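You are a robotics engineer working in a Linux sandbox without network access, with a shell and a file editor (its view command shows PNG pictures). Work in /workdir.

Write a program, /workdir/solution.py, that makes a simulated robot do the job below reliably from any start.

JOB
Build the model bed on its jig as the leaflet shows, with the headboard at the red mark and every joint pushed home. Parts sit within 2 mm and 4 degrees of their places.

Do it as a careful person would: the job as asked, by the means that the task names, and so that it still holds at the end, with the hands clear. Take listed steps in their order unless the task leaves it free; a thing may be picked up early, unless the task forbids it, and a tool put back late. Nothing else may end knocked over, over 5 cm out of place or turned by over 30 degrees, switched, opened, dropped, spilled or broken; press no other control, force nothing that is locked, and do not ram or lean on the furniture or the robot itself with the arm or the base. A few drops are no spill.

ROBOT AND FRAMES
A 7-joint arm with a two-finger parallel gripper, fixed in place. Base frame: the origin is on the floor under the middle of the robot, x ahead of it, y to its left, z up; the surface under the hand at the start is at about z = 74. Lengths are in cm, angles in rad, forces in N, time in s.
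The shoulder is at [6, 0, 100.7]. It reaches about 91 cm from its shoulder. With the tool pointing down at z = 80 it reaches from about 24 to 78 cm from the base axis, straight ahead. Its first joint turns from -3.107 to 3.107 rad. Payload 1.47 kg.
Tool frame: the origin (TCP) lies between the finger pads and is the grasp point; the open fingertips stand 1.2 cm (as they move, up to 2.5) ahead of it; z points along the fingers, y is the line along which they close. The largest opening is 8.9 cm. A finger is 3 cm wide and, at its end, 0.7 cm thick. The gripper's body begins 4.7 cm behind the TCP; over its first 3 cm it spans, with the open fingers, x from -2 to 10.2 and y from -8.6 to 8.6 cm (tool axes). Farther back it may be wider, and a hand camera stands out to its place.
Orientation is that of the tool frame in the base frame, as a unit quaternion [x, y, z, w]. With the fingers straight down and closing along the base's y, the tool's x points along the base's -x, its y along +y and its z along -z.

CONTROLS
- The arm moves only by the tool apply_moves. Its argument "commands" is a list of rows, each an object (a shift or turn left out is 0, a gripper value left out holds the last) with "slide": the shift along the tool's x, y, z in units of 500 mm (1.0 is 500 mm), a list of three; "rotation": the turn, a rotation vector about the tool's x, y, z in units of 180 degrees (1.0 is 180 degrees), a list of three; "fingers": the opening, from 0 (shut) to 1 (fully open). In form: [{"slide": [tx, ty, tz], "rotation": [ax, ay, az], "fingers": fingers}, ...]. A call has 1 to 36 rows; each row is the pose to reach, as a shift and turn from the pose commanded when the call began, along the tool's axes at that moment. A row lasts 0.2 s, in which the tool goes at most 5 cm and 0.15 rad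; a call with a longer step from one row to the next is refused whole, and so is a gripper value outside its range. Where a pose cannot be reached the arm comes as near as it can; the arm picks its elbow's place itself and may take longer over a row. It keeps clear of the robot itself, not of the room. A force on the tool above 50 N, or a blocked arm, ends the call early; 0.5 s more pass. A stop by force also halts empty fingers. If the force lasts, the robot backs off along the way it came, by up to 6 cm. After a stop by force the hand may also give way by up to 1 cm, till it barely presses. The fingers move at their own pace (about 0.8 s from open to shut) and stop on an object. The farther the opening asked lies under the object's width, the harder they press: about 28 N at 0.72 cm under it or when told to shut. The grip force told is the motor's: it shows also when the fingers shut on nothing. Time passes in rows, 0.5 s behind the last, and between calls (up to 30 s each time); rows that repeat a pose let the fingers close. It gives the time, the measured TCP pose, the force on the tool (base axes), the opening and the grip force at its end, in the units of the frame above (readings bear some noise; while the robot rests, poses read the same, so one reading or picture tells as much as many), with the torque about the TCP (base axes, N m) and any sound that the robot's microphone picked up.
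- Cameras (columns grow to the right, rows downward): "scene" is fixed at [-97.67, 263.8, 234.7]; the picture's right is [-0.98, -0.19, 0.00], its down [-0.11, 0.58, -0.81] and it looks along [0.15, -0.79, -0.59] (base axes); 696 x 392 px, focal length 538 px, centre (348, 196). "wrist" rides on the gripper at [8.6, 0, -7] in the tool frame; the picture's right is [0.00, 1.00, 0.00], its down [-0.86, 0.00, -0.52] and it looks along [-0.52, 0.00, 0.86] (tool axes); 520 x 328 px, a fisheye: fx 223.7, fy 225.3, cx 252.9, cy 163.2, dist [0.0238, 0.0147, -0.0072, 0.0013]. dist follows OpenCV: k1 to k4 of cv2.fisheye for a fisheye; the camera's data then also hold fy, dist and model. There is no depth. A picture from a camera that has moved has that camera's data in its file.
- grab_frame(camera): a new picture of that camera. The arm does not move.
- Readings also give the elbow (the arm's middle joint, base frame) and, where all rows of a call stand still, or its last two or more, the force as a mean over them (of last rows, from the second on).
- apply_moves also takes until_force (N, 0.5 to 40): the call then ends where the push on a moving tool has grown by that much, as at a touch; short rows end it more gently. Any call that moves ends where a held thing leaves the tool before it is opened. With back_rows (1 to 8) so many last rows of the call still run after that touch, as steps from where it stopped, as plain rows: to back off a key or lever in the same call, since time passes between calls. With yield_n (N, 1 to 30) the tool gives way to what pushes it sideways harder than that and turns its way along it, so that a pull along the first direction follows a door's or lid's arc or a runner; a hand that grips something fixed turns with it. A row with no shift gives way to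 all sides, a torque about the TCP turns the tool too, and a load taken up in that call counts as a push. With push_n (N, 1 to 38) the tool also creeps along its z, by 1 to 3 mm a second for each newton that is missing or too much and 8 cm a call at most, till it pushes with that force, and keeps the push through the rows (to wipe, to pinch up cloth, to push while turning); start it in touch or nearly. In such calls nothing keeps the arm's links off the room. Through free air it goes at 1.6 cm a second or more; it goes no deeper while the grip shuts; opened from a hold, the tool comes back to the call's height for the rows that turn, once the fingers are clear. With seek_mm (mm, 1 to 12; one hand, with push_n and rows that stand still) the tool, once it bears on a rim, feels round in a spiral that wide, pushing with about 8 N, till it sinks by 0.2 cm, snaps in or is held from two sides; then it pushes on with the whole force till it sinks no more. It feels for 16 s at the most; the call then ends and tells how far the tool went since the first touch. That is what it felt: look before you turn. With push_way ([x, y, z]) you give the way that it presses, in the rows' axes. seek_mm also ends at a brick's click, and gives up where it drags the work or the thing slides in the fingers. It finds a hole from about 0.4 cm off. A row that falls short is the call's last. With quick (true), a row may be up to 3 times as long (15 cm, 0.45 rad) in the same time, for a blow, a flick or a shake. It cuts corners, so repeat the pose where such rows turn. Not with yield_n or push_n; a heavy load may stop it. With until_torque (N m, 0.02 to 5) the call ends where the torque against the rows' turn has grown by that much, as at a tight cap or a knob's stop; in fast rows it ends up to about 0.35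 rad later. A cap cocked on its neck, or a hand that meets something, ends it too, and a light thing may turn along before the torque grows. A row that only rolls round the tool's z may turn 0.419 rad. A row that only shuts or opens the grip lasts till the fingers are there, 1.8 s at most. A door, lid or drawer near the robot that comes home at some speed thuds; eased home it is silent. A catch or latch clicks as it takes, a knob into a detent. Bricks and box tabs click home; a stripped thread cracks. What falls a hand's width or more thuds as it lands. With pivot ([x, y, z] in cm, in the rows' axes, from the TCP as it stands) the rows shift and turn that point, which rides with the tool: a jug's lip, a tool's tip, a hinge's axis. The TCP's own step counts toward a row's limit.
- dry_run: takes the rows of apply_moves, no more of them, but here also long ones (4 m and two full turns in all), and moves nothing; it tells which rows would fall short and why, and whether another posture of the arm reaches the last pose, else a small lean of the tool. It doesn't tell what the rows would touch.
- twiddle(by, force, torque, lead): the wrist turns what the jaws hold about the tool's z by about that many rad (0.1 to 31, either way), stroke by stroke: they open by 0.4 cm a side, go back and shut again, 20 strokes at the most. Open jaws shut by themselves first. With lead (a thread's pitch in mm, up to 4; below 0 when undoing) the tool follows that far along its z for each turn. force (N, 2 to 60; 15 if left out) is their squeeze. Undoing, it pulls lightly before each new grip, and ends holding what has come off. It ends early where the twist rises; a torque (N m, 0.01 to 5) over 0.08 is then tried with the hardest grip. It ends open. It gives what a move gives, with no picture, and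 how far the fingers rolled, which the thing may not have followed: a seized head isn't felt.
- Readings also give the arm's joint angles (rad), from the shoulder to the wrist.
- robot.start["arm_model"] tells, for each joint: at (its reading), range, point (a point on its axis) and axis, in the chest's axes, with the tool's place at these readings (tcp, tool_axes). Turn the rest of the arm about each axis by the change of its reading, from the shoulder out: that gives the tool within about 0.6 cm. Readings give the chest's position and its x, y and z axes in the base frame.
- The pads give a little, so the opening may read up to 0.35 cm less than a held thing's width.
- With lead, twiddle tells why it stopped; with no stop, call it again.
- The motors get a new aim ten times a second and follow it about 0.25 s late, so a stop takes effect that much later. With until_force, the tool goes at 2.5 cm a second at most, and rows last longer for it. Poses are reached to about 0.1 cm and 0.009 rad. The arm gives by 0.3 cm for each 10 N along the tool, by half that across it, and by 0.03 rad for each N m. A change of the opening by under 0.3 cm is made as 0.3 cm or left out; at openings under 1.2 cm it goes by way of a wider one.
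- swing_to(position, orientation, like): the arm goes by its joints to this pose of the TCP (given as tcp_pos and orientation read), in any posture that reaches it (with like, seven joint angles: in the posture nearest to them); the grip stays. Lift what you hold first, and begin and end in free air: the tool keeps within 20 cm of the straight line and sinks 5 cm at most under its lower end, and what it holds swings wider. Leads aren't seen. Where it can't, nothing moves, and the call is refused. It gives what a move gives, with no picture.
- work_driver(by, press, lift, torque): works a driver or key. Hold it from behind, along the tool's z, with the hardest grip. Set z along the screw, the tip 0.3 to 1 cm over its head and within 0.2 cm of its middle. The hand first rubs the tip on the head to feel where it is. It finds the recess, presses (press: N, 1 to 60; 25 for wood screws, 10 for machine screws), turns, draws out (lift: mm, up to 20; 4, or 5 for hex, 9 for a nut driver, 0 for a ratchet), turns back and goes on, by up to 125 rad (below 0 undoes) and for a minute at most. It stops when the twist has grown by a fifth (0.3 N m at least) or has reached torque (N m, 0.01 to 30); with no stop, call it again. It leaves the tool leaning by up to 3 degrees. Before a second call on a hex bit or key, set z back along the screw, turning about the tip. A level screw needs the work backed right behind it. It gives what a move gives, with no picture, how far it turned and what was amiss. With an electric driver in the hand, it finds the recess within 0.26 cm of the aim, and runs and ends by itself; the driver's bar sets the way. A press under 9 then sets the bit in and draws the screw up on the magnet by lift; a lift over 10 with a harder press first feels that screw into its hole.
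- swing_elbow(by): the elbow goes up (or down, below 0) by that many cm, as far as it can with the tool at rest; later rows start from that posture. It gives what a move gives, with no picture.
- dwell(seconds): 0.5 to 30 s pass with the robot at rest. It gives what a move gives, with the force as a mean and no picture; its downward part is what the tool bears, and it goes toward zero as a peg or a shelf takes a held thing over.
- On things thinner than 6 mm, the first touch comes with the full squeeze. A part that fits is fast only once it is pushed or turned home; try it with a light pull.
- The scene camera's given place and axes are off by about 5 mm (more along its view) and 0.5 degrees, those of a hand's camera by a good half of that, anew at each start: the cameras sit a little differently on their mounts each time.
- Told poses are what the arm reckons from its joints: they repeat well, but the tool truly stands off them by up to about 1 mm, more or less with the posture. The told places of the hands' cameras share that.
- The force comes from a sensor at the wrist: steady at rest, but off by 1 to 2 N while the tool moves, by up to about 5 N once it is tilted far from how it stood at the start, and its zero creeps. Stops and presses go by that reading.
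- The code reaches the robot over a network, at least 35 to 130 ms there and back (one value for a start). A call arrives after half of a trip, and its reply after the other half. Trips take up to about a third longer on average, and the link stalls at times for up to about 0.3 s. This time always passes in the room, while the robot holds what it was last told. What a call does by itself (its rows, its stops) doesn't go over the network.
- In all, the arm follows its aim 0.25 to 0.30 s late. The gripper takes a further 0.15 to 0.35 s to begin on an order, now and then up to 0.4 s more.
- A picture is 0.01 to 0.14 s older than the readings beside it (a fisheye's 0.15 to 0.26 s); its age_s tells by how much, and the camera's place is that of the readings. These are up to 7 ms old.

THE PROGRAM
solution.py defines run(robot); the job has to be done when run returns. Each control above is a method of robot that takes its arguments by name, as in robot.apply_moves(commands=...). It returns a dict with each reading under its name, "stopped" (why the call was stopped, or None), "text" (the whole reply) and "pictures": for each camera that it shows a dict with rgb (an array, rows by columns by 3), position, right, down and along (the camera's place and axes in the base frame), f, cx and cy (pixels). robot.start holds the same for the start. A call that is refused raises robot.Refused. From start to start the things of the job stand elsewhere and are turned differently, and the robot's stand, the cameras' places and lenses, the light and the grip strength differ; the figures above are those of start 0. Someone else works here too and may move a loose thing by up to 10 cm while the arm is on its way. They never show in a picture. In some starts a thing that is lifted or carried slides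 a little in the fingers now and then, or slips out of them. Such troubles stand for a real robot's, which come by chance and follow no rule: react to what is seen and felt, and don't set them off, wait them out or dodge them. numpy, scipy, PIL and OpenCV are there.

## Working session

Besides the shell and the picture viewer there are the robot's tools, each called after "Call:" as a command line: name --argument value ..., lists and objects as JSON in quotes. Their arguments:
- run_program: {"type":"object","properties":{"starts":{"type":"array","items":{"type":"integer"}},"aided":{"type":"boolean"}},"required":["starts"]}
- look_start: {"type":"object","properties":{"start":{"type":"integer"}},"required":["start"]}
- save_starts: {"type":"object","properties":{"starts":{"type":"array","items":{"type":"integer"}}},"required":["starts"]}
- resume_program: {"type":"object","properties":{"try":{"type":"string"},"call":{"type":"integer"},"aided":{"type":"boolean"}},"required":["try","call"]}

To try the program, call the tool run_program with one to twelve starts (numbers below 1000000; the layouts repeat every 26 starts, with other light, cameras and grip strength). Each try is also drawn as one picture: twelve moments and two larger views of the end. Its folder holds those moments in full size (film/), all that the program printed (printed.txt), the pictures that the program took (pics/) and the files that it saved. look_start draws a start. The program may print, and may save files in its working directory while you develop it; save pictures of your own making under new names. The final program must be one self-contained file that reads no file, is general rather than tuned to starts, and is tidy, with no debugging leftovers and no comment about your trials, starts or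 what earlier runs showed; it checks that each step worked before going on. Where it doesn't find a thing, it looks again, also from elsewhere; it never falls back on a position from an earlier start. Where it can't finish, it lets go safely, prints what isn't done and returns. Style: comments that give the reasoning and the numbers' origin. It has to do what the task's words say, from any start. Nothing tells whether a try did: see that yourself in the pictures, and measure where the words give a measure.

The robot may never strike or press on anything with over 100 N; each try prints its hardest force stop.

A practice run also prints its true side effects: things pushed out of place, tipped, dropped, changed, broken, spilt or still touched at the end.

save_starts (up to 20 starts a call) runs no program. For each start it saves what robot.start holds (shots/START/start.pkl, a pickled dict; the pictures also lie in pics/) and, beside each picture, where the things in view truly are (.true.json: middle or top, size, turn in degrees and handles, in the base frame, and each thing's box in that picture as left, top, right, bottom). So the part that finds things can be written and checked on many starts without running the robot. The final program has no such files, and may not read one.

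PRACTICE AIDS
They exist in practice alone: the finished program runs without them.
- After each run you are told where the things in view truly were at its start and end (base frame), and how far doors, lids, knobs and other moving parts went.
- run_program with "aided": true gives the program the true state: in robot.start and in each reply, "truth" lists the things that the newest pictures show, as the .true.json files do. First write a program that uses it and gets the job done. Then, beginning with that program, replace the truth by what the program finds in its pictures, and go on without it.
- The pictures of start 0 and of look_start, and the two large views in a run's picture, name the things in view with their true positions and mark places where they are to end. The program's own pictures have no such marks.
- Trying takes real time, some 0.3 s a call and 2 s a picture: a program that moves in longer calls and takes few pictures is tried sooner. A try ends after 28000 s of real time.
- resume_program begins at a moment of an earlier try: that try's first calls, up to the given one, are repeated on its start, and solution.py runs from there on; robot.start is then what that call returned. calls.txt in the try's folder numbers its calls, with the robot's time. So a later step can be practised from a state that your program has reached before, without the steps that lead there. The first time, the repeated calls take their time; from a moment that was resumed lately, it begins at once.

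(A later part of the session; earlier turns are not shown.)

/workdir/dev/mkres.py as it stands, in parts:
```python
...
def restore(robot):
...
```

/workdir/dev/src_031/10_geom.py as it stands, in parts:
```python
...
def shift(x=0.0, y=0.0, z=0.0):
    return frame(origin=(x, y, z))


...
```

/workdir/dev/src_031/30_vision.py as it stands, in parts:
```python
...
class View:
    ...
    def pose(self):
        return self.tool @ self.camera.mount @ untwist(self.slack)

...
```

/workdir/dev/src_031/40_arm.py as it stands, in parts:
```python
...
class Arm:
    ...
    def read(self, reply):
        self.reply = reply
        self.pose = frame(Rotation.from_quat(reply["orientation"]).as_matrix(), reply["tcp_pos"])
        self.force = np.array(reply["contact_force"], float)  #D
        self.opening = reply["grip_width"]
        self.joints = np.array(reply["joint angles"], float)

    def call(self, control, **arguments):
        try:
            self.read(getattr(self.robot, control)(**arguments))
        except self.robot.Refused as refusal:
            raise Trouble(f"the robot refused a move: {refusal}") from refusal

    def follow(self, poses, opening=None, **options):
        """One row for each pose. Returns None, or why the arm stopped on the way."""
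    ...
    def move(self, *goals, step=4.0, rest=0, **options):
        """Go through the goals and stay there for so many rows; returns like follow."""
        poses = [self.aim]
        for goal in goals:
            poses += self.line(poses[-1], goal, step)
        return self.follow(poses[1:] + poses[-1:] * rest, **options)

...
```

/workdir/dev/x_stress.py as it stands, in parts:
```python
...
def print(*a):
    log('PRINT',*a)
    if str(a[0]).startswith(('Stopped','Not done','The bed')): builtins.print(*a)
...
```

View /workdir/dev/a.png

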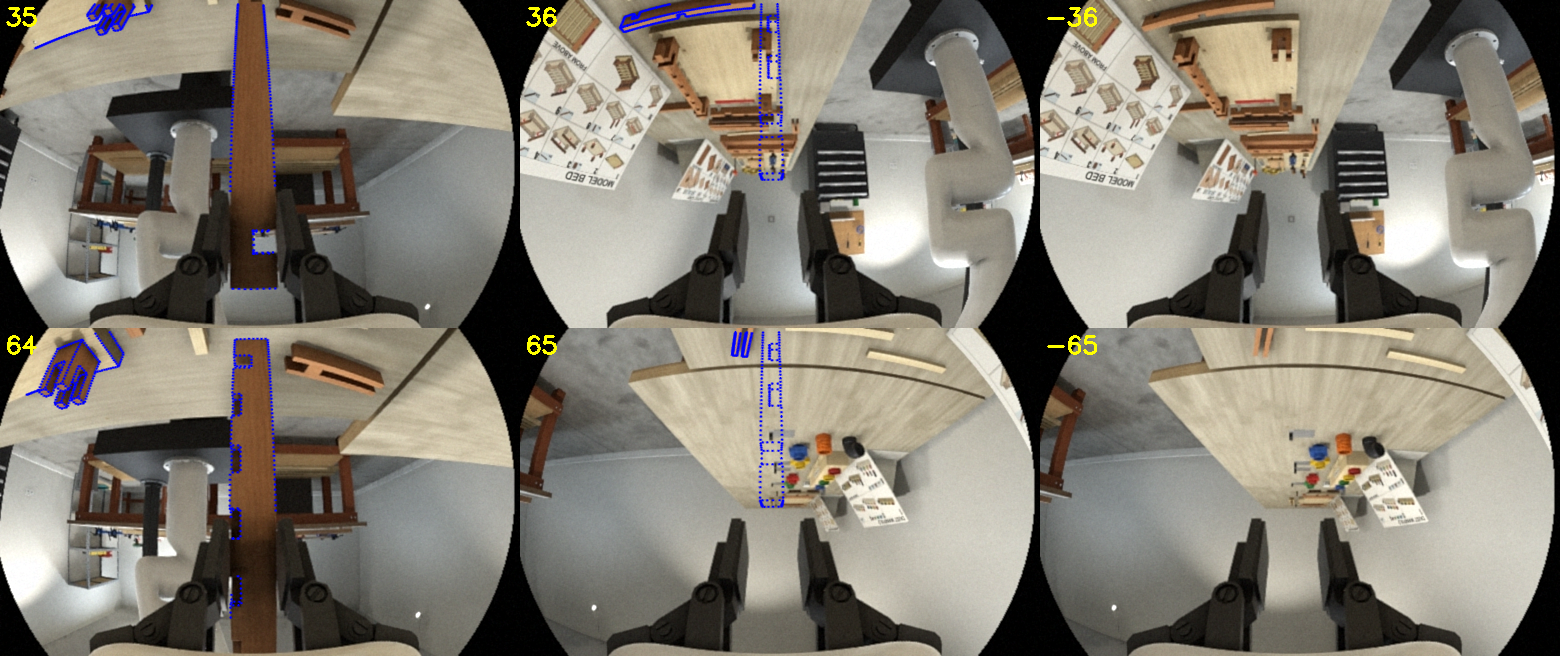

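```bash
cd /workdir && cat dev/mkres.py; cat dev/mk.sh; cat dev/final.sh; cat dev/src/20_parts.py | head -120
```

```text
# usage: mkres.py run call  -> dev/state.py with restore(robot)
import sys,base64,zlib,pickle,glob,numpy as np
d=glob.glob('/workdir/runs/'+sys.argv[1])[0]
c=pickle.load(open(f'{d}/c{int(sys.argv[2]):04d}.pkl','rb')); room=dict(np.load(d+'/room.npz'))
blob=base64.b64encode(zlib.compress(pickle.dumps((c,room)),9)).decode()
open('/workdir/dev/state.py','w').write(f'''
def restore(robot):
    import base64,zlib
    c,room=pickle.loads(zlib.decompress(base64.b64decode("{blob}")))
    b=Builder.__new__(Builder); T=lambda t:None if t is None else Thing(*t)
    b.robot=robot=Counted(robot); NC[0]={int(sys.argv[2])}
    b.jig=T(c['jig']); b.loose=[T(t) for t in c['loose']]; b.built={{next(q for q in STEPS if q.name==k):T(t) for k,t in c['built'].items()}}; b.held=T(c['held']); b.hold=c['hold']
    b.width=c.get('width'); b.lost_at=c.get('lost_at')
    a=b.arm=Arm.__new__(Arm); a.robot=robot; a.kinematics=Kinematics.__new__(Kinematics); a.kinematics.__dict__.update(c['kin']); a.read(c['reply']); a.aim=c['aim']
    b.camera=Camera.__new__(Camera); b.camera.__dict__.update(c['cam']); b.surveyed=c['surveyed']
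    b.room=Room.__new__(Room); b.room.__dict__.update(room); b.planner=Planner(b.arm,b.room,b.jig)
    return b
''')
print(len(blob))
#!/bin/bash
cd /workdir; cat dev/src/*.py "$@" > solution.py; python3 -m py_compile solution.py; rm -rf __pycache__
#!/bin/bash
cd /workdir; cat dev/src/*.py | grep -v '#D$' > solution.py; python3 -m py_compile solution.py; rm -rf __pycache__
# ----------------------------------------------------------------------------------------------
# The kit. Sizes are measured on the parts. A part's frame has its origin in the middle of its
# underside as it sits in the bed, x along it and z up; one-sided pockets open towards +y.
# ----------------------------------------------------------------------------------------------

class Shape:
    """A block with rectangular cuts: its solid cells, and points along its edges."""

    SPACING = 0.3

    def __init__(self, wood, size, cuts=()):
        self.wood, self.size = wood, np.array(size, float)
        self.low, self.high = self.size * (-0.5, -0.5, 0), self.size * (0.5, 0.5, 1)
        self.centre = (self.low + self.high) / 2
        cuts = [np.clip(np.array(cut, float).T, self.low, self.high) for cut in cuts]
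        planes = [np.unique(np.round([self.low[a], self.high[a], *(v for c in cuts for v in c[:, a])], 4))
                  for a in range(3)]
        middles = np.stack(np.meshgrid(*[(p[1:] + p[:-1]) / 2 for p in planes], indexing="ij"), -1)
        solid = np.ones(middles.shape[:3], bool)
        for low, high in cuts:
            solid &= ~((middles > low) & (middles < high)).all(-1)
        self.cells = self._cells(planes, solid)
        self.points, self.tangents = self._edges(planes, solid)
        # The quarter turns, sorted by how the part then looks; the first lot leaves it as it is.
        looks = {}
        for axes in QUARTER_TURNS:
            look = np.round((self.points - self.centre) @ axes.T, 3)
            looks.setdefault(frozenset(map(tuple, look)), []).append(frame(axes) @ shift(*-self.centre))
        self.attitudes = [same[0] for same in looks.values()]
        self.symmetries = [shift(*self.centre) @ pose for pose in next(iter(looks.values()))]

    def solid(self, points):
        points = points[..., None, :]
        return ((points > self.cells[:, 0]) & (points < self.cells[:, 1])).all(-1).any(-1)

    def core(self):
        """Points all through the wood, none nearer than 0.25 cm to its surface."""
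        ticks = [np.linspace(a + 0.26, b - 0.26, int((b - a) / 0.4)) for a, b in zip(self.low, self.high)]
        points = np.stack(np.meshgrid(*ticks), -1).reshape(-1, 3)
        return points[self.solid(points[:, None] + corners((-0.25,) * 3, (0.25,) * 3)).all(1)]

    def pieces(self):
        """The corners of the block's pieces, cut every 3 cm or less."""
        ticks = [np.linspace(a, b, int(np.ceil((b - a) / 3)) + 1) for a, b in zip(self.low, self.high)]
        return np.array([corners(*zip(*spans)) for spans in itertools.product(*map(itertools.pairwise, ticks))])

    def extent(self, pose):
        return np.abs(pose[:3, :3]) @ self.size

    @staticmethod
    def _cells(planes, solid):
        """The solid as few boxes, each grown along x, y and z in turn."""
        left, cells = solid.copy(), []
        while left.any():
            low = np.argwhere(left)[0]
            high = low + 1
            for axis in range(3):
                while high[axis] < solid.shape[axis]:
                    wider = high + np.eye(3, dtype=int)[axis]
                    if not solid[tuple(map(slice, low, wider))].all():
                        break
                    high = wider
            left[tuple(map(slice, low, high))] = False
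            cells.append([[planes[a][index[a]] for a in range(3)] for index in (low, high)])
        return np.array(cells)

    def _edges(self, planes, solid):
        """A grid line is an edge where one or three of the four cells round it are solid."""
        points, tangents = [], []
        for a in range(3):
            b, c = (a + 1) % 3, (a + 2) % 3
            grid = np.pad(solid, 1).transpose(a, b, c).astype(int)
            around = grid[:, :-1, :-1] + grid[:, 1:, :-1] + grid[:, :-1, 1:] + grid[:, 1:, 1:]
            for i, j, k in np.argwhere(around % 2):
                start, end = planes[a][i - 1], planes[a][i]
                count = max(1, round((end - start) / self.SPACING))
                for share in (np.arange(count) + 0.5) / count:
                    points.append(np.roll([start + share * (end - start), planes[b][j], planes[c][k]], a))
                    tangents.append(np.eye(3)[a])
        return np.array(points), np.array(tangents)


def about(middle, width):
    return middle - width / 2, middle + width / 2


THROUGH = (-99, 99)
SLOT = 1.29                 # every slot for a 1.2 cm rail: under half a millimetre of play a side
LEG_X, LEG_Y = 11.5, 8.5    # the legs, from the middle of the jig; x points to the red mark
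MARK_X = 13.7
POST_Y = 5.5
SLAT_PITCH = 3.8
POCKET_FLOOR = 1.0          # above the bench

LAPS = [(about(x, SLOT), THROUGH, (-1, 1.3)) for x in (-LEG_Y, LEG_Y)]
BEAM_POCKET = [(about(0, SLOT), (-0.11, 1), (0.6, 9))]
WAISTS = [(about(x, 2.1), y, THROUGH) for x in (-POST_Y, POST_Y) for y in ((-1, -0.4), (0.4, 1))]
SHAPES = {
    "jig": Shape("pale", (29.6, 22.6, 1.8),
                 [(about(x, 3.3), about(y, 3.3), (POCKET_FLOOR, 9))
                  for x in (-LEG_X, LEG_X) for y in (-LEG_Y, LEG_Y)]),
    "leg": Shape("cherry", (3.2, 3.2, 5.6),
                 [(about(0, SLOT), THROUGH, (3, 9)), (THROUGH, about(0, SLOT), (3, 9))]),
    "side rail": Shape("cherry", (28.2, 1.2, 2.6),
                       [(about(x, SLOT), THROUGH, (1.3, 9)) for x in (-LEG_X, LEG_X)]
                       + [(about(k * SLAT_PITCH, 1.7), (-0.11, 1), (2, 9)) for k in range(-2, 3)]),
    "foot rail": Shape("cherry", (22.2, 1.2, 2.6), LAPS + BEAM_POCKET),
    "head rail": Shape("cherry", (22.2, 1.2, 2.6), LAPS + BEAM_POCKET
                       + [(about(x, 2.1), THROUGH, (2, 9)) for x in (-POST_Y, POST_Y)]),
    "beam": Shape("pale", (23.1, 1.2, 1.4)),
    "slat": Shape("pale", (17.1, 1.6, 1.0)),
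    "post": Shape("cherry", (2.0, 2.4, 11.2),
                  [(THROUGH, about(0, SLOT), (-1, 1.8)), (THROUGH, about(0, 0.88), (3.4, 99))]),
    "cherry plank": Shape("cherry", (20.6, 1.2, 2.4), WAISTS),
    "dark plank": Shape("dark", (20.6, 1.2, 2.4), WAISTS),
    "cap": Shape("cherry", (21.6, 3.4, 1.4), [(about(x, 2.1), about(0, 2.5), (-1, 0.6)) for x in (-POST_Y, POST_Y)]),
}
```

```bash
cd /workdir && python3 dev/mkres.py 031_start97 139 && cat > dev/x_top.py <<'EOF'
def run(robot):
    b=restore(robot); arm=b.arm; arm.read(robot.start); arm.aim=arm.pose.copy()
    def show(tag):
        r=robot.grab_frame(camera="wrist")
        T=[t for t in r.get('truth',[]) if 'side' in t['name']]
        print(tag,arm.pose[:3,3],arm.force,arm.opening,[{k:v for k,v in t.items() if k not in('box','name')} for t in T if t['centre'][1]<0])
    print(arm.pose)
    show('start')
    arm.follow([arm.aim],opening=3.6); show('opened')
    arm.call('dwell',seconds=2); show('dwelt')
    for k in range(4):
        arm.move(shift(z=1.75)@arm.aim,step=2,rest=1); show('up')
    arm.call('dwell',seconds=2); show('dwelt')
EOF
dev/mk.sh dev/dbg.py dev/state.py dev/x_top.py
```

```text
31112
```

Call:
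resume_program --try "031_start97" --call 151 --aided true

```text
start 97: the program ran to its end; ended at 295 s after 15 calls; force stops 0; side effects: none; picture: runs/032_start97/film.png
truly, at the start (base frame, cm): model leg middle [34.8, 38.0, 76.8], turned 141.0 degrees; model leg middle [59.4, 29.5, 76.8], turned 8.0 degrees; model leg middle [32.6, -26.8, 76.8], turned -127.0 degrees; model leg middle [32.9, -16.5, 76.8], turned -127.0 degrees; long side rail middle [32.2, 13.5, 75.3], turned 89.0 degrees; long side rail middle [36.9, 3.6, 75.3], turned -85.0 degrees; foot rail middle [57.3, -5.8, 75.3], turned 2.0 degrees; notched head rail middle [51.5, 33.7, 75.3], turned 0.0 degrees; centre beam middle [53.7, -10.6, 74.7], turned 1.0 degrees; model slat middle [55.9, -15.5, 74.5], turned 6.0 degrees; model slat middle [56.2, -21.0, 74.5], turned -1.0 degrees; model slat middle [54.3, -24.4, 74.5], turned 1.0 degrees; model slat middle [68.7, -28.9, 74.5], turned 180.0 degrees; model slat middle [53.4, 55.8, 74.5], turned -170.0 degrees; forked post middle [34.9, 49.0, 75.0], turned 8.0 degrees; forked post middle [39.8, -24.4, 75.0], turned -14.0 degrees
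truly, at the end (base frame, cm): model leg middle [62.3, 24.1, 77.8], turned 90.0 degrees; model leg middle [45.3, 24.1, 77.8], turned -90.0 degrees; model leg middle [45.3, 1.0, 77.8], turned -90.0 degrees; model leg middle [62.3, 1.0, 77.8], turned -90.0 degrees; long side rail middle [62.3, 12.5, 79.3], turned 90.0 degrees; long side rail middle [44.0, -15.4, 88.1], turned -87.0 degrees; foot rail middle [57.3, -5.8, 75.3], turned 2.0 degrees; notched head rail middle [51.5, 33.7, 75.3], turned 0.0 degrees; centre beam middle [53.7, -10.6, 74.7], turned 1.0 degrees; model slat middle [55.9, -15.5, 74.5], turned 6.0 degrees; model slat middle [56.2, -21.0, 74.5], turned -1.0 degrees; model slat middle [54.3, -24.4, 74.5], turned 1.0 degrees; model slat middle [68.7, -28.9, 74.5], turned 180.0 degrees; model slat middle [53.4, 55.8, 74.5], turned -170.0 degrees; forked post middle [34.9, 49.0, 75.0], turned 8.0 degrees; forked post middle [39.8, -24.4, 75.0], turned -14.0 degrees
[[  0.785  -0.003  -0.62   46.24 ]
 [ -0.004  -1.     -0.001 -15.54 ]
 [ -0.62    0.003  -0.785  99.71 ]
 [  0.      0.      0.      1.   ]]
start [ 46.24 -15.54  99.71] [ 0.4 -0.1  1.9] 2.6 [{'centre': [44.1, -15.4, 88.1], 'size': [28.2, 1.2, 2.6], 'yaw': -17.0, 'tilt': 90, 'foot_top_z': [74.0, 102.2]}]
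opened [ 46.24 -15.54  99.71] [0.6 0.1 1.8] 3.64 [{'centre': [44.3, -15.4, 88.1], 'size': [28.2, 1.2, 2.6], 'yaw': 0.0, 'tilt': 90, 'foot_top_z': [74.0, 102.2]}]
dwelt [ 46.24 -15.54  99.71] [ 0.6 -0.1  1.6] 3.64 [{'centre': [44.0, -15.4, 88.1], 'size': [28.2, 1.2, 2.6], 'yaw': -179.0, 'tilt': 90, 'foot_top_z': [74.0, 102.2]}]
up [ 46.24 -15.56 101.44] [0.8 0.  1.8] 3.64 [{'centre': [44.0, -15.4, 88.1], 'size': [28.2, 1.2, 2.6], 'yaw': -179.0, 'tilt': 90, 'foot_top_z': [74.0, 102.2]}]
up [ 46.28 -15.55 103.19] [0.9 0.2 1.3] 3.64 [{'centre': [44.0, -15.4, 88.1], 'size': [28.2, 1.2, 2.6], 'yaw': -87.0, 'tilt': 90, 'foot_top_z': [74.0, 102.2]}]
up [ 46.27 -15.55 104.92] [ 0.7 -0.3  1.5] 3.64 [{'centre': [44.0, -15.4, 88.1], 'size': [28.2, 1.2, 2.6], 'yaw': -87.0, 'tilt': 90, 'foot_top_z': [74.0, 102.2]}]
up [ 46.29 -15.58 106.72] [0.7 0.1 1.3] 3.64 [{'centre': [44.0, -15.4, 88.1], 'size': [28.2, 1.2, 2.6], 'yaw': -87.0, 'tilt': 90, 'foot_top_z': [74.0, 102.2]}]
dwelt [ 46.28 -15.57 106.7 ] [0.7 0.2 1.3] 3.64 [{'centre': [44.0, -15.4, 88.1], 'size': [28.2, 1.2, 2.6], 'yaw': -87.0, 'tilt': 90, 'foot_top_z': [74.0, 102.2]}]
```

```bash
cd /workdir && cat > dev/x_top.py <<'EOF'
def run(robot):
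    b=restore(robot); arm=b.arm; arm.read(robot.start); arm.aim=arm.pose.copy()
    def show(tag,n=1):
        out=[]
        for k in range(n):
            r=robot.grab_frame(camera="wrist")
            T=[t for t in r.get('truth',[]) if 'side' in t['name'] and t['centre'][1]<0]
            out.append((r['clock'],T[0]['centre'][:2],T[0]['yaw'],T[0]['tilt']) if T else None)
        print(tag,arm.pose[:3,3],arm.force,arm.opening,arm.reply['finger_force'],*out)
    show('start')
    print(arm.reply['text'])
    arm.follow([arm.aim],opening=3.6); show('opened',8)
    arm.call('dwell',seconds=3); show('dwelt')
    arm.follow([arm.aim],opening=0); show('shut',2)
    arm.follow([arm.aim],opening=3.6); show('opened',6)
    arm.call('dwell',seconds=3); show('dwelt')
    arm.follow([arm.aim],opening=0); show('shut',2)
    for w in (2.2,2.55,2.9,3.6):
        arm.follow([arm.aim],opening=w); show(f'opened {w}',3)
    arm.call('dwell',seconds=3); show('dwelt')
EOF
dev/mk.sh dev/dbg.py dev/state.py dev/x_top.py
```

```text
(no output)
```

Call:
resume_program --try "031_start97" --call 151 --aided true

```text
start 97: the program crashed; ended at 284 s after 1 calls; force stops 0; side effects: bed side2 is still touched; picture: runs/033_start97/film.png
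truly, at the start (base frame, cm): model leg middle [34.8, 38.0, 76.8], turned 141.0 degrees; model leg middle [59.4, 29.5, 76.8], turned 8.0 degrees; model leg middle [32.6, -26.8, 76.8], turned -127.0 degrees; model leg middle [32.9, -16.5, 76.8], turned -127.0 degrees; long side rail middle [32.2, 13.5, 75.3], turned 89.0 degrees; long side rail middle [36.9, 3.6, 75.3], turned -85.0 degrees; foot rail middle [57.3, -5.8, 75.3], turned 2.0 degrees; notched head rail middle [51.5, 33.7, 75.3], turned 0.0 degrees; centre beam middle [53.7, -10.6, 74.7], turned 1.0 degrees; model slat middle [55.9, -15.5, 74.5], turned 6.0 degrees; model slat middle [56.2, -21.0, 74.5], turned -1.0 degrees; model slat middle [54.3, -24.4, 74.5], turned 1.0 degrees; model slat middle [68.7, -28.9, 74.5], turned 180.0 degrees; model slat middle [53.4, 55.8, 74.5], turned -170.0 degrees; forked post middle [34.9, 49.0, 75.0], turned 8.0 degrees; forked post middle [39.8, -24.4, 75.0], turned -14.0 degrees
truly, at the end (base frame, cm): model leg middle [62.3, 24.1, 77.8], turned 90.0 degrees; model leg middle [45.3, 24.1, 77.8], turned -90.0 degrees; model leg middle [45.3, 1.0, 77.8], turned -90.0 degrees; model leg middle [62.3, 1.0, 77.8], turned -90.0 degrees; long side rail middle [62.3, 12.5, 79.3], turned 90.0 degrees; long side rail middle [44.1, -15.4, 88.1], turned -17.0 degrees; foot rail middle [57.3, -5.8, 75.3], turned 2.0 degrees; notched head rail middle [51.5, 33.7, 75.3], turned 0.0 degrees; centre beam middle [53.7, -10.6, 74.7], turned 1.0 degrees; model slat middle [55.9, -15.5, 74.5], turned 6.0 degrees; model slat middle [56.2, -21.0, 74.5], turned -1.0 degrees; model slat middle [54.3, -24.4, 74.5], turned 1.0 degrees; model slat middle [68.7, -28.9, 74.5], turned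 180.0 degrees; model slat middle [53.4, 55.8, 74.5], turned -170.0 degrees; forked post middle [34.9, 49.0, 75.0], turned 8.0 degrees; forked post middle [39.8, -24.4, 75.0], turned -14.0 degrees
Traceback (most recent call last):
  File "solution.py", line 2056, in run
    show('start')
    ~~~~^^^^^^^^^
  File "solution.py", line 2054, in show
    out.append((r['clock'],T[0]['centre'][:2],T[0]['yaw'],T[0]['tilt']) if T else None)
                ~^^^^^^^^^
KeyError: 'clock'
```

```bash
cd /workdir && sed -i "s/out.append((r\['clock'\],/out.append((/" dev/x_top.py && sed -i "s/print(arm.reply\['text'\])/print(arm.reply.get('text'))/" dev/x_top.py && dev/mk.sh dev/dbg.py dev/state.py dev/x_top.py
```

```text
(no output)
```

Call:
resume_program --try "031_start97" --call 151 --aided true

```text
start 97: the program ran to its end; ended at 308 s after 45 calls; force stops 0; side effects: none; picture: runs/034_start97/film.png
truly, at the start (base frame, cm): model leg middle [34.8, 38.0, 76.8], turned 141.0 degrees; model leg middle [59.4, 29.5, 76.8], turned 8.0 degrees; model leg middle [32.6, -26.8, 76.8], turned -127.0 degrees; model leg middle [32.9, -16.5, 76.8], turned -127.0 degrees; long side rail middle [32.2, 13.5, 75.3], turned 89.0 degrees; long side rail middle [36.9, 3.6, 75.3], turned -85.0 degrees; foot rail middle [57.3, -5.8, 75.3], turned 2.0 degrees; notched head rail middle [51.5, 33.7, 75.3], turned 0.0 degrees; centre beam middle [53.7, -10.6, 74.7], turned 1.0 degrees; model slat middle [55.9, -15.5, 74.5], turned 6.0 degrees; model slat middle [56.2, -21.0, 74.5], turned -1.0 degrees; model slat middle [54.3, -24.4, 74.5], turned 1.0 degrees; model slat middle [68.7, -28.9, 74.5], turned 180.0 degrees; model slat middle [53.4, 55.8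, 74.5], turned -170.0 degrees; forked post middle [34.9, 49.0, 75.0], turned 8.0 degrees; forked post middle [39.8, -24.4, 75.0], turned -14.0 degrees
truly, at the end (base frame, cm): model leg middle [62.3, 24.1, 77.8], turned 90.0 degrees; model leg middle [45.3, 24.1, 77.8], turned -90.0 degrees; model leg middle [45.3, 1.0, 77.8], turned -90.0 degrees; model leg middle [62.3, 1.0, 77.8], turned -90.0 degrees; long side rail middle [62.3, 12.5, 79.3], turned 90.0 degrees; long side rail middle [57.7, -15.4, 75.6], turned -2.0 degrees; foot rail middle [57.3, -5.8, 75.3], turned 2.0 degrees; notched head rail middle [51.5, 33.7, 75.3], turned 0.0 degrees; centre beam middle [53.7, -10.6, 74.7], turned 1.0 degrees; model slat middle [55.7, -15.7, 74.5], turned 6.0 degrees; model slat middle [56.2, -21.0, 74.5], turned -1.0 degrees; model slat middle [54.3, -24.4, 74.5], turned 1.0 degrees; model slat middle [68.7, -28.9, 74.5], turned 180.0 degrees; model slat middle [53.4, 55.8, 74.5], turned -170.0 degrees; forked post middle [34.9, 49.0, 75.0], turned 8.0 degrees; forked post middle [39.8, -24.4, 75.0], turned -14.0 degrees
start [ 46.24 -15.54  99.71] [ 0.4 -0.1  1.9] 2.6 23.3 ([44.1, -15.4], -17.0, 90)
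clock: 283.8
tcp_pos: [46.24, -15.54, 99.71]
orientation: [0.945, -0.002, -0.328, 0.001]
contact_force: [0.4, -0.1, 1.9]
torque: [0.0, -0.07, -0.03]
grip_width: 2.6
finger_force: 23.3
joint angles: [-0.693, 0.468, 0.567, 1.424, -0.328, 1.988, -0.113]
elbow: [21.01, -8.82, 124.9]
joints allow a turn about the tool's z of: [3.316, -3.665]
chest position: [0.01, 0.01, 100.72]
chest axes: [[1.0, 0.0, 0.0], [0.0, 1.0, 0.0], [0.0, 0.0, 1.0]]
stopped in row 5: the force on the tool changed by as much as was asked; the commanded pose now lies on the row's line, as far along as the tool got
opened [ 46.24 -15.54  99.71] [0.6 0.  1.7] 3.64 0.0 ([44.4, -15.4], 2.0, 90) ([44.4, -15.4], 1.0, 90) ([44.5, -15.4], -1.0, 90) ([44.6, -15.4], -1.0, 90) ([44.6, -15.4], -1.0, 90) ([44.7, -15.4], 0.0, 90) ([44.9, -15.4], 0.0, 90) ([45.1, -15.4], 0.0, 90)
dwelt [ 46.24 -15.54  99.71] [0.4 0.  1.8] 3.64 0.0 ([57.7, -15.4], -2.0, 90)
shut [ 46.24 -15.54  99.71] [ 0.6 -0.1  1.7] 0.0 19.1 ([57.7, -15.4], -2.0, 90) ([57.7, -15.4], -2.0, 90)
opened [ 46.24 -15.54  99.71] [ 0.6 -0.2  1.8] 3.6 0.0 ([57.7, -15.4], -2.0, 90) ([57.7, -15.4], -2.0, 90) ([57.7, -15.4], -2.0, 90) ([57.7, -15.4], -2.0, 90) ([57.7, -15.4], -2.0, 90) ([57.7, -15.4], -2.0, 90)
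dwelt [ 46.24 -15.54  99.71] [0.4 0.1 1.9] 3.6 0.2 ([57.7, -15.4], -2.0, 90)
shut [ 46.24 -15.54  99.71] [ 0.5 -0.2  1.7] 0.0 18.7 ([57.7, -15.4], -2.0, 90) ([57.7, -15.4], -2.0, 90)
opened 2.2 [ 46.24 -15.54  99.71] [0.7 0.2 1.7] 2.2 0.1 ([57.7, -15.4], -2.0, 90) ([57.7, -15.4], -2.0, 90) ([57.7, -15.4], -2.0, 90)
opened 2.55 [ 46.24 -15.54  99.71] [0.5 0.  1.7] 2.6 0.0 ([57.7, -15.4], -2.0, 90) ([57.7, -15.4], -2.0, 90) ([57.7, -15.4], -2.0, 90)
opened 2.9 [ 46.24 -15.54  99.71] [ 0.7 -0.1  1.8] 2.88 0.1 ([57.7, -15.4], -2.0, 90) ([57.7, -15.4], -2.0, 90) ([57.7, -15.4], -2.0, 90)
opened 3.6 [ 46.24 -15.54  99.71] [0.6 0.1 1.6] 3.6 0.1 ([57.7, -15.4], -2.0, 90) ([57.7, -15.4], -2.0, 90) ([57.7, -15.4], -2.0, 90)
dwelt [ 46.24 -15.54  99.71] [ 0.6 -0.1  1.7] 3.6 0.1 ([57.7, -15.4], -2.0, 90)
```

```bash
cd /workdir && cat > dev/x_top.py <<'EOF'
def run(robot):
    b=restore(robot); arm=b.arm; arm.read(robot.start); arm.aim=arm.pose.copy()
    def show(tag,n=1):
        out=[]
        for k in range(n):
            r=robot.grab_frame(camera="wrist")
            T=[t for t in r.get('truth',[]) if 'side' in t['name'] and t['centre'][1]<0]
            out.append((T[0]['centre'][0],T[0]['yaw']) if T else None)
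        print(tag,arm.reply['clock'],arm.pose[:3,3],arm.force,arm.opening,arm.reply['finger_force'],*out)
    for w in (1.6,2.0,2.31,2.62,2.93,3.6):
        arm.follow([arm.aim],opening=w); show(f'opened {w}',3)
    arm.call('dwell',seconds=3); show('dwelt')
    arm.follow([arm.aim],opening=0); show('shut',2)
    arm.follow([arm.aim],opening=3.6); show('opened',4)
    arm.follow([arm.aim],opening=0); show('shut',2)
EOF
dev/mk.sh dev/dbg.py dev/state.py dev/x_top.py
```

```text
(no output)
```

Call:
resume_program --try "031_start97" --call 151 --aided true

```text
start 97: the program ran to its end; ended at 299 s after 37 calls; force stops 0; side effects: none; picture: runs/035_start97/film.png
truly, at the start (base frame, cm): model leg middle [34.8, 38.0, 76.8], turned 141.0 degrees; model leg middle [59.4, 29.5, 76.8], turned 8.0 degrees; model leg middle [32.6, -26.8, 76.8], turned -127.0 degrees; model leg middle [32.9, -16.5, 76.8], turned -127.0 degrees; long side rail middle [32.2, 13.5, 75.3], turned 89.0 degrees; long side rail middle [36.9, 3.6, 75.3], turned -85.0 degrees; foot rail middle [57.3, -5.8, 75.3], turned 2.0 degrees; notched head rail middle [51.5, 33.7, 75.3], turned 0.0 degrees; centre beam middle [53.7, -10.6, 74.7], turned 1.0 degrees; model slat middle [55.9, -15.5, 74.5], turned 6.0 degrees; model slat middle [56.2, -21.0, 74.5], turned -1.0 degrees; model slat middle [54.3, -24.4, 74.5], turned 1.0 degrees; model slat middle [68.7, -28.9, 74.5], turned 180.0 degrees; model slat middle [53.4, 55.8, 74.5], turned -170.0 degrees; forked post middle [34.9, 49.0, 75.0], turned 8.0 degrees; forked post middle [39.8, -24.4, 75.0], turned -14.0 degrees
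truly, at the end (base frame, cm): model leg middle [62.3, 24.1, 77.8], turned 90.0 degrees; model leg middle [45.3, 24.1, 77.8], turned -90.0 degrees; model leg middle [45.3, 1.0, 77.8], turned -90.0 degrees; model leg middle [62.3, 1.0, 77.8], turned -90.0 degrees; long side rail middle [62.3, 12.5, 79.3], turned 90.0 degrees; long side rail middle [57.3, -16.7, 75.4], turned 0.0 degrees; foot rail middle [57.3, -5.8, 75.3], turned 2.0 degrees; notched head rail middle [51.5, 33.7, 75.3], turned 0.0 degrees; centre beam middle [53.7, -10.6, 74.7], turned 1.0 degrees; model slat middle [55.7, -15.4, 74.5], turned 6.0 degrees; model slat middle [56.2, -21.0, 74.5], turned -1.0 degrees; model slat middle [54.3, -24.4, 74.5], turned 1.0 degrees; model slat middle [68.7, -28.9, 74.5], turned 180.0 degrees; model slat middle [53.4, 55.8, 74.5], turned -170.0 degrees; forked post middle [34.9, 49.0, 75.0], turned 8.0 degrees; forked post middle [39.8, -24.4, 75.0], turned -14.0 degrees
opened 1.6 284.6 [ 46.25 -15.53  99.71] [ 0.5 -0.1  2. ] 2.6 23.0 (44.1, -12.0) (44.1, -12.0) (44.1, -12.0)
opened 2.0 285.6 [ 46.25 -15.53  99.71] [ 0.5 -0.1  1.7] 2.6 22.8 (44.1, -12.0) (44.1, -12.0) (44.1, -12.0)
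opened 2.31 286.6 [ 46.25 -15.53  99.71] [ 0.7 -0.1  1.8] 2.6 23.3 (44.1, -12.0) (44.1, -12.0) (44.1, -12.0)
opened 2.62 288.3 [ 46.25 -15.53  99.71] [0.7 0.1 1.8] 2.64 0.0 (44.3, 0.0) (44.1, 0.0) (44.0, -180.0)
opened 2.93 289.8 [ 46.25 -15.53  99.71] [0.5 0.1 1.6] 2.96 0.2 (44.0, -179.0) (44.1, 0.0) (44.1, 0.0)
opened 3.6 291.3 [ 46.25 -15.53  99.71] [ 0.6 -0.1  1.5] 3.56 0.0 (44.0, -167.0) (44.1, 0.0) (44.0, -179.0)
dwelt 295.0 [ 46.25 -15.53  99.71] [0.6 0.  1.6] 3.56 0.1 (44.0, -178.0)
shut 296.3 [ 46.25 -15.53  99.71] [ 0.7 -0.2  1.9] 2.6 22.8 (44.0, -129.0) (44.0, -128.0)
opened 297.6 [ 46.25 -15.53  99.71] [0.7 0.  1.7] 3.64 0.1 (58.8, -1.0) (57.7, -2.0) (57.3, -2.0) (57.3, -1.0)
shut 299.1 [ 46.25 -15.53  99.71] [ 0.5 -0.1  1.8] 0.0 18.4 (57.3, 0.0) (57.3, 0.0)
```

```bash
cd /workdir && cat > dev/x_top.py <<'EOF'
def run(robot):
    b=restore(robot); arm=b.arm; arm.read(robot.start); arm.aim=arm.pose.copy()
    def show(n=1):
        out=[]
        for k in range(n):
            r=robot.grab_frame(camera="wrist")
            T=[t for t in r.get('truth',[]) if 'side' in t['name'] and t['centre'][1]<0]
            out.append(T[0]['centre'][0] if T else None)
        return out
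    for seq in [(2.2,2.58,2.9),(2.2,2.55,2.87),(2.2,2.6,2.92),(2.2,2.52,2.84),(2.2,2.65,3.0),(2.62,),(2.2,2.58,2.9),(2.2,2.55,2.87),(2.2,2.6,2.92),(2.2,2.52,2.84),(2.2,2.65,3.0),(2.62,)]:
        out=[]
        for w in seq:
            arm.follow([arm.aim],opening=w); out.append((w,arm.opening,arm.reply['finger_force'],show(3) if w>2.3 else ''))
        print(*out)
        arm.call('dwell',seconds=3)
        if show()[0]>46: break
        arm.follow([arm.aim],opening=0)
EOF
dev/mk.sh dev/dbg.py dev/state.py dev/x_top.py
```

```text
(no output)
```

Call:
resume_program --try "031_start97" --call 151 --aided true

```text
start 97: the program ran to its end; ended at 391 s after 134 calls; force stops 0; side effects: bed side2 on the floor; picture: runs/036_start97/film.png
truly, at the start (base frame, cm): model leg middle [34.8, 38.0, 76.8], turned 141.0 degrees; model leg middle [59.4, 29.5, 76.8], turned 8.0 degrees; model leg middle [32.6, -26.8, 76.8], turned -127.0 degrees; model leg middle [32.9, -16.5, 76.8], turned -127.0 degrees; long side rail middle [32.2, 13.5, 75.3], turned 89.0 degrees; long side rail middle [36.9, 3.6, 75.3], turned -85.0 degrees; foot rail middle [57.3, -5.8, 75.3], turned 2.0 degrees; notched head rail middle [51.5, 33.7, 75.3], turned 0.0 degrees; centre beam middle [53.7, -10.6, 74.7], turned 1.0 degrees; model slat middle [55.9, -15.5, 74.5], turned 6.0 degrees; model slat middle [56.2, -21.0, 74.5], turned -1.0 degrees; model slat middle [54.3, -24.4, 74.5], turned 1.0 degrees; model slat middle [68.7, -28.9, 74.5], turned 180.0 degrees; model slat middle [53.4, 55.8, 74.5], turned -170.0 degrees; forked post middle [34.9, 49.0, 75.0], turned 8.0 degrees; forked post middle [39.8, -24.4, 75.0], turned -14.0 degrees
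truly, at the end (base frame, cm): model leg middle [62.3, 24.1, 77.8], turned 90.0 degrees; model leg middle [45.3, 24.1, 77.8], turned -90.0 degrees; model leg middle [45.3, 1.0, 77.8], turned -90.0 degrees; model leg middle [62.3, 1.0, 77.8], turned -90.0 degrees; long side rail middle [62.3, 12.5, 79.3], turned 90.0 degrees; long side rail middle [39.9, -9.7, 0.6], turned 16.0 degrees; foot rail middle [57.3, -5.8, 75.3], turned 2.0 degrees; notched head rail middle [51.5, 33.7, 75.3], turned 0.0 degrees; centre beam middle [53.7, -10.6, 74.7], turned 1.0 degrees; model slat middle [55.9, -15.5, 74.5], turned 6.0 degrees; model slat middle [56.2, -21.0, 74.5], turned -1.0 degrees; model slat middle [54.3, -24.4, 74.5], turned 1.0 degrees; model slat middle [68.7, -28.9, 74.5], turned 180.0 degrees; model slat middle [53.4, 55.8, 74.5], turned -170.0 degrees; forked post middle [34.9, 49.0, 75.0], turned 8.0 degrees; forked post middle [39.8, -24.4, 75.0], turned -14.0 degrees
(2.2, 2.6, 23.0, '') (2.58, 2.56, 0.0, [28.0, 27.6, 27.2]) (2.9, 2.96, 0.1, [39.9, 39.9, 39.9])
(2.2, 2.2, 0.0, '') (2.55, 2.6, 0.1, [39.9, 39.9, 39.9]) (2.87, 2.88, 0.0, [39.9, 39.9, 39.9])
(2.2, 2.2, 0.1, '') (2.6, 2.6, 0.0, [39.9, 39.9, 39.9]) (2.92, 2.88, 0.0, [39.9, 39.9, 39.9])
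(2.2, 2.2, 0.2, '') (2.52, 2.48, 0.1, [39.9, 39.9, 39.9]) (2.84, 2.8, 0.1, [39.9, 39.9, 39.9])
(2.2, 2.2, 0.1, '') (2.65, 2.68, 0.1, [39.9, 39.9, 39.9]) (3.0, 3.0, 0.2, [39.9, 39.9, 39.9])
(2.62, 2.6, 0.1, [39.9, 39.9, 39.9])
(2.2, 2.2, 0.2, '') (2.58, 2.6, 0.1, [39.9, 39.9, 39.9]) (2.9, 2.88, 0.2, [39.9, 39.9, 39.9])
(2.2, 2.2, 0.0, '') (2.55, 2.6, 0.1, [39.9, 39.9, 39.9]) (2.87, 2.88, 0.0, [39.9, 39.9, 39.9])
(2.2, 2.2, 0.0, '') (2.6, 2.6, 0.1, [39.9, 39.9, 39.9]) (2.92, 2.88, 0.2, [39.9, 39.9, 39.9])
(2.2, 2.2, 0.1, '') (2.52, 2.48, 0.1, [39.9, 39.9, 39.9]) (2.84, 2.8, 0.0, [39.9, 39.9, 39.9])
(2.2, 2.2, 0.0, '') (2.65, 2.68, 0.0, [39.9, 39.9, 39.9]) (3.0, 3.0, 0.1, [39.9, 39.9, 39.9])
(2.62, 2.6, 0.0, [39.9, 39.9, 39.9])
```

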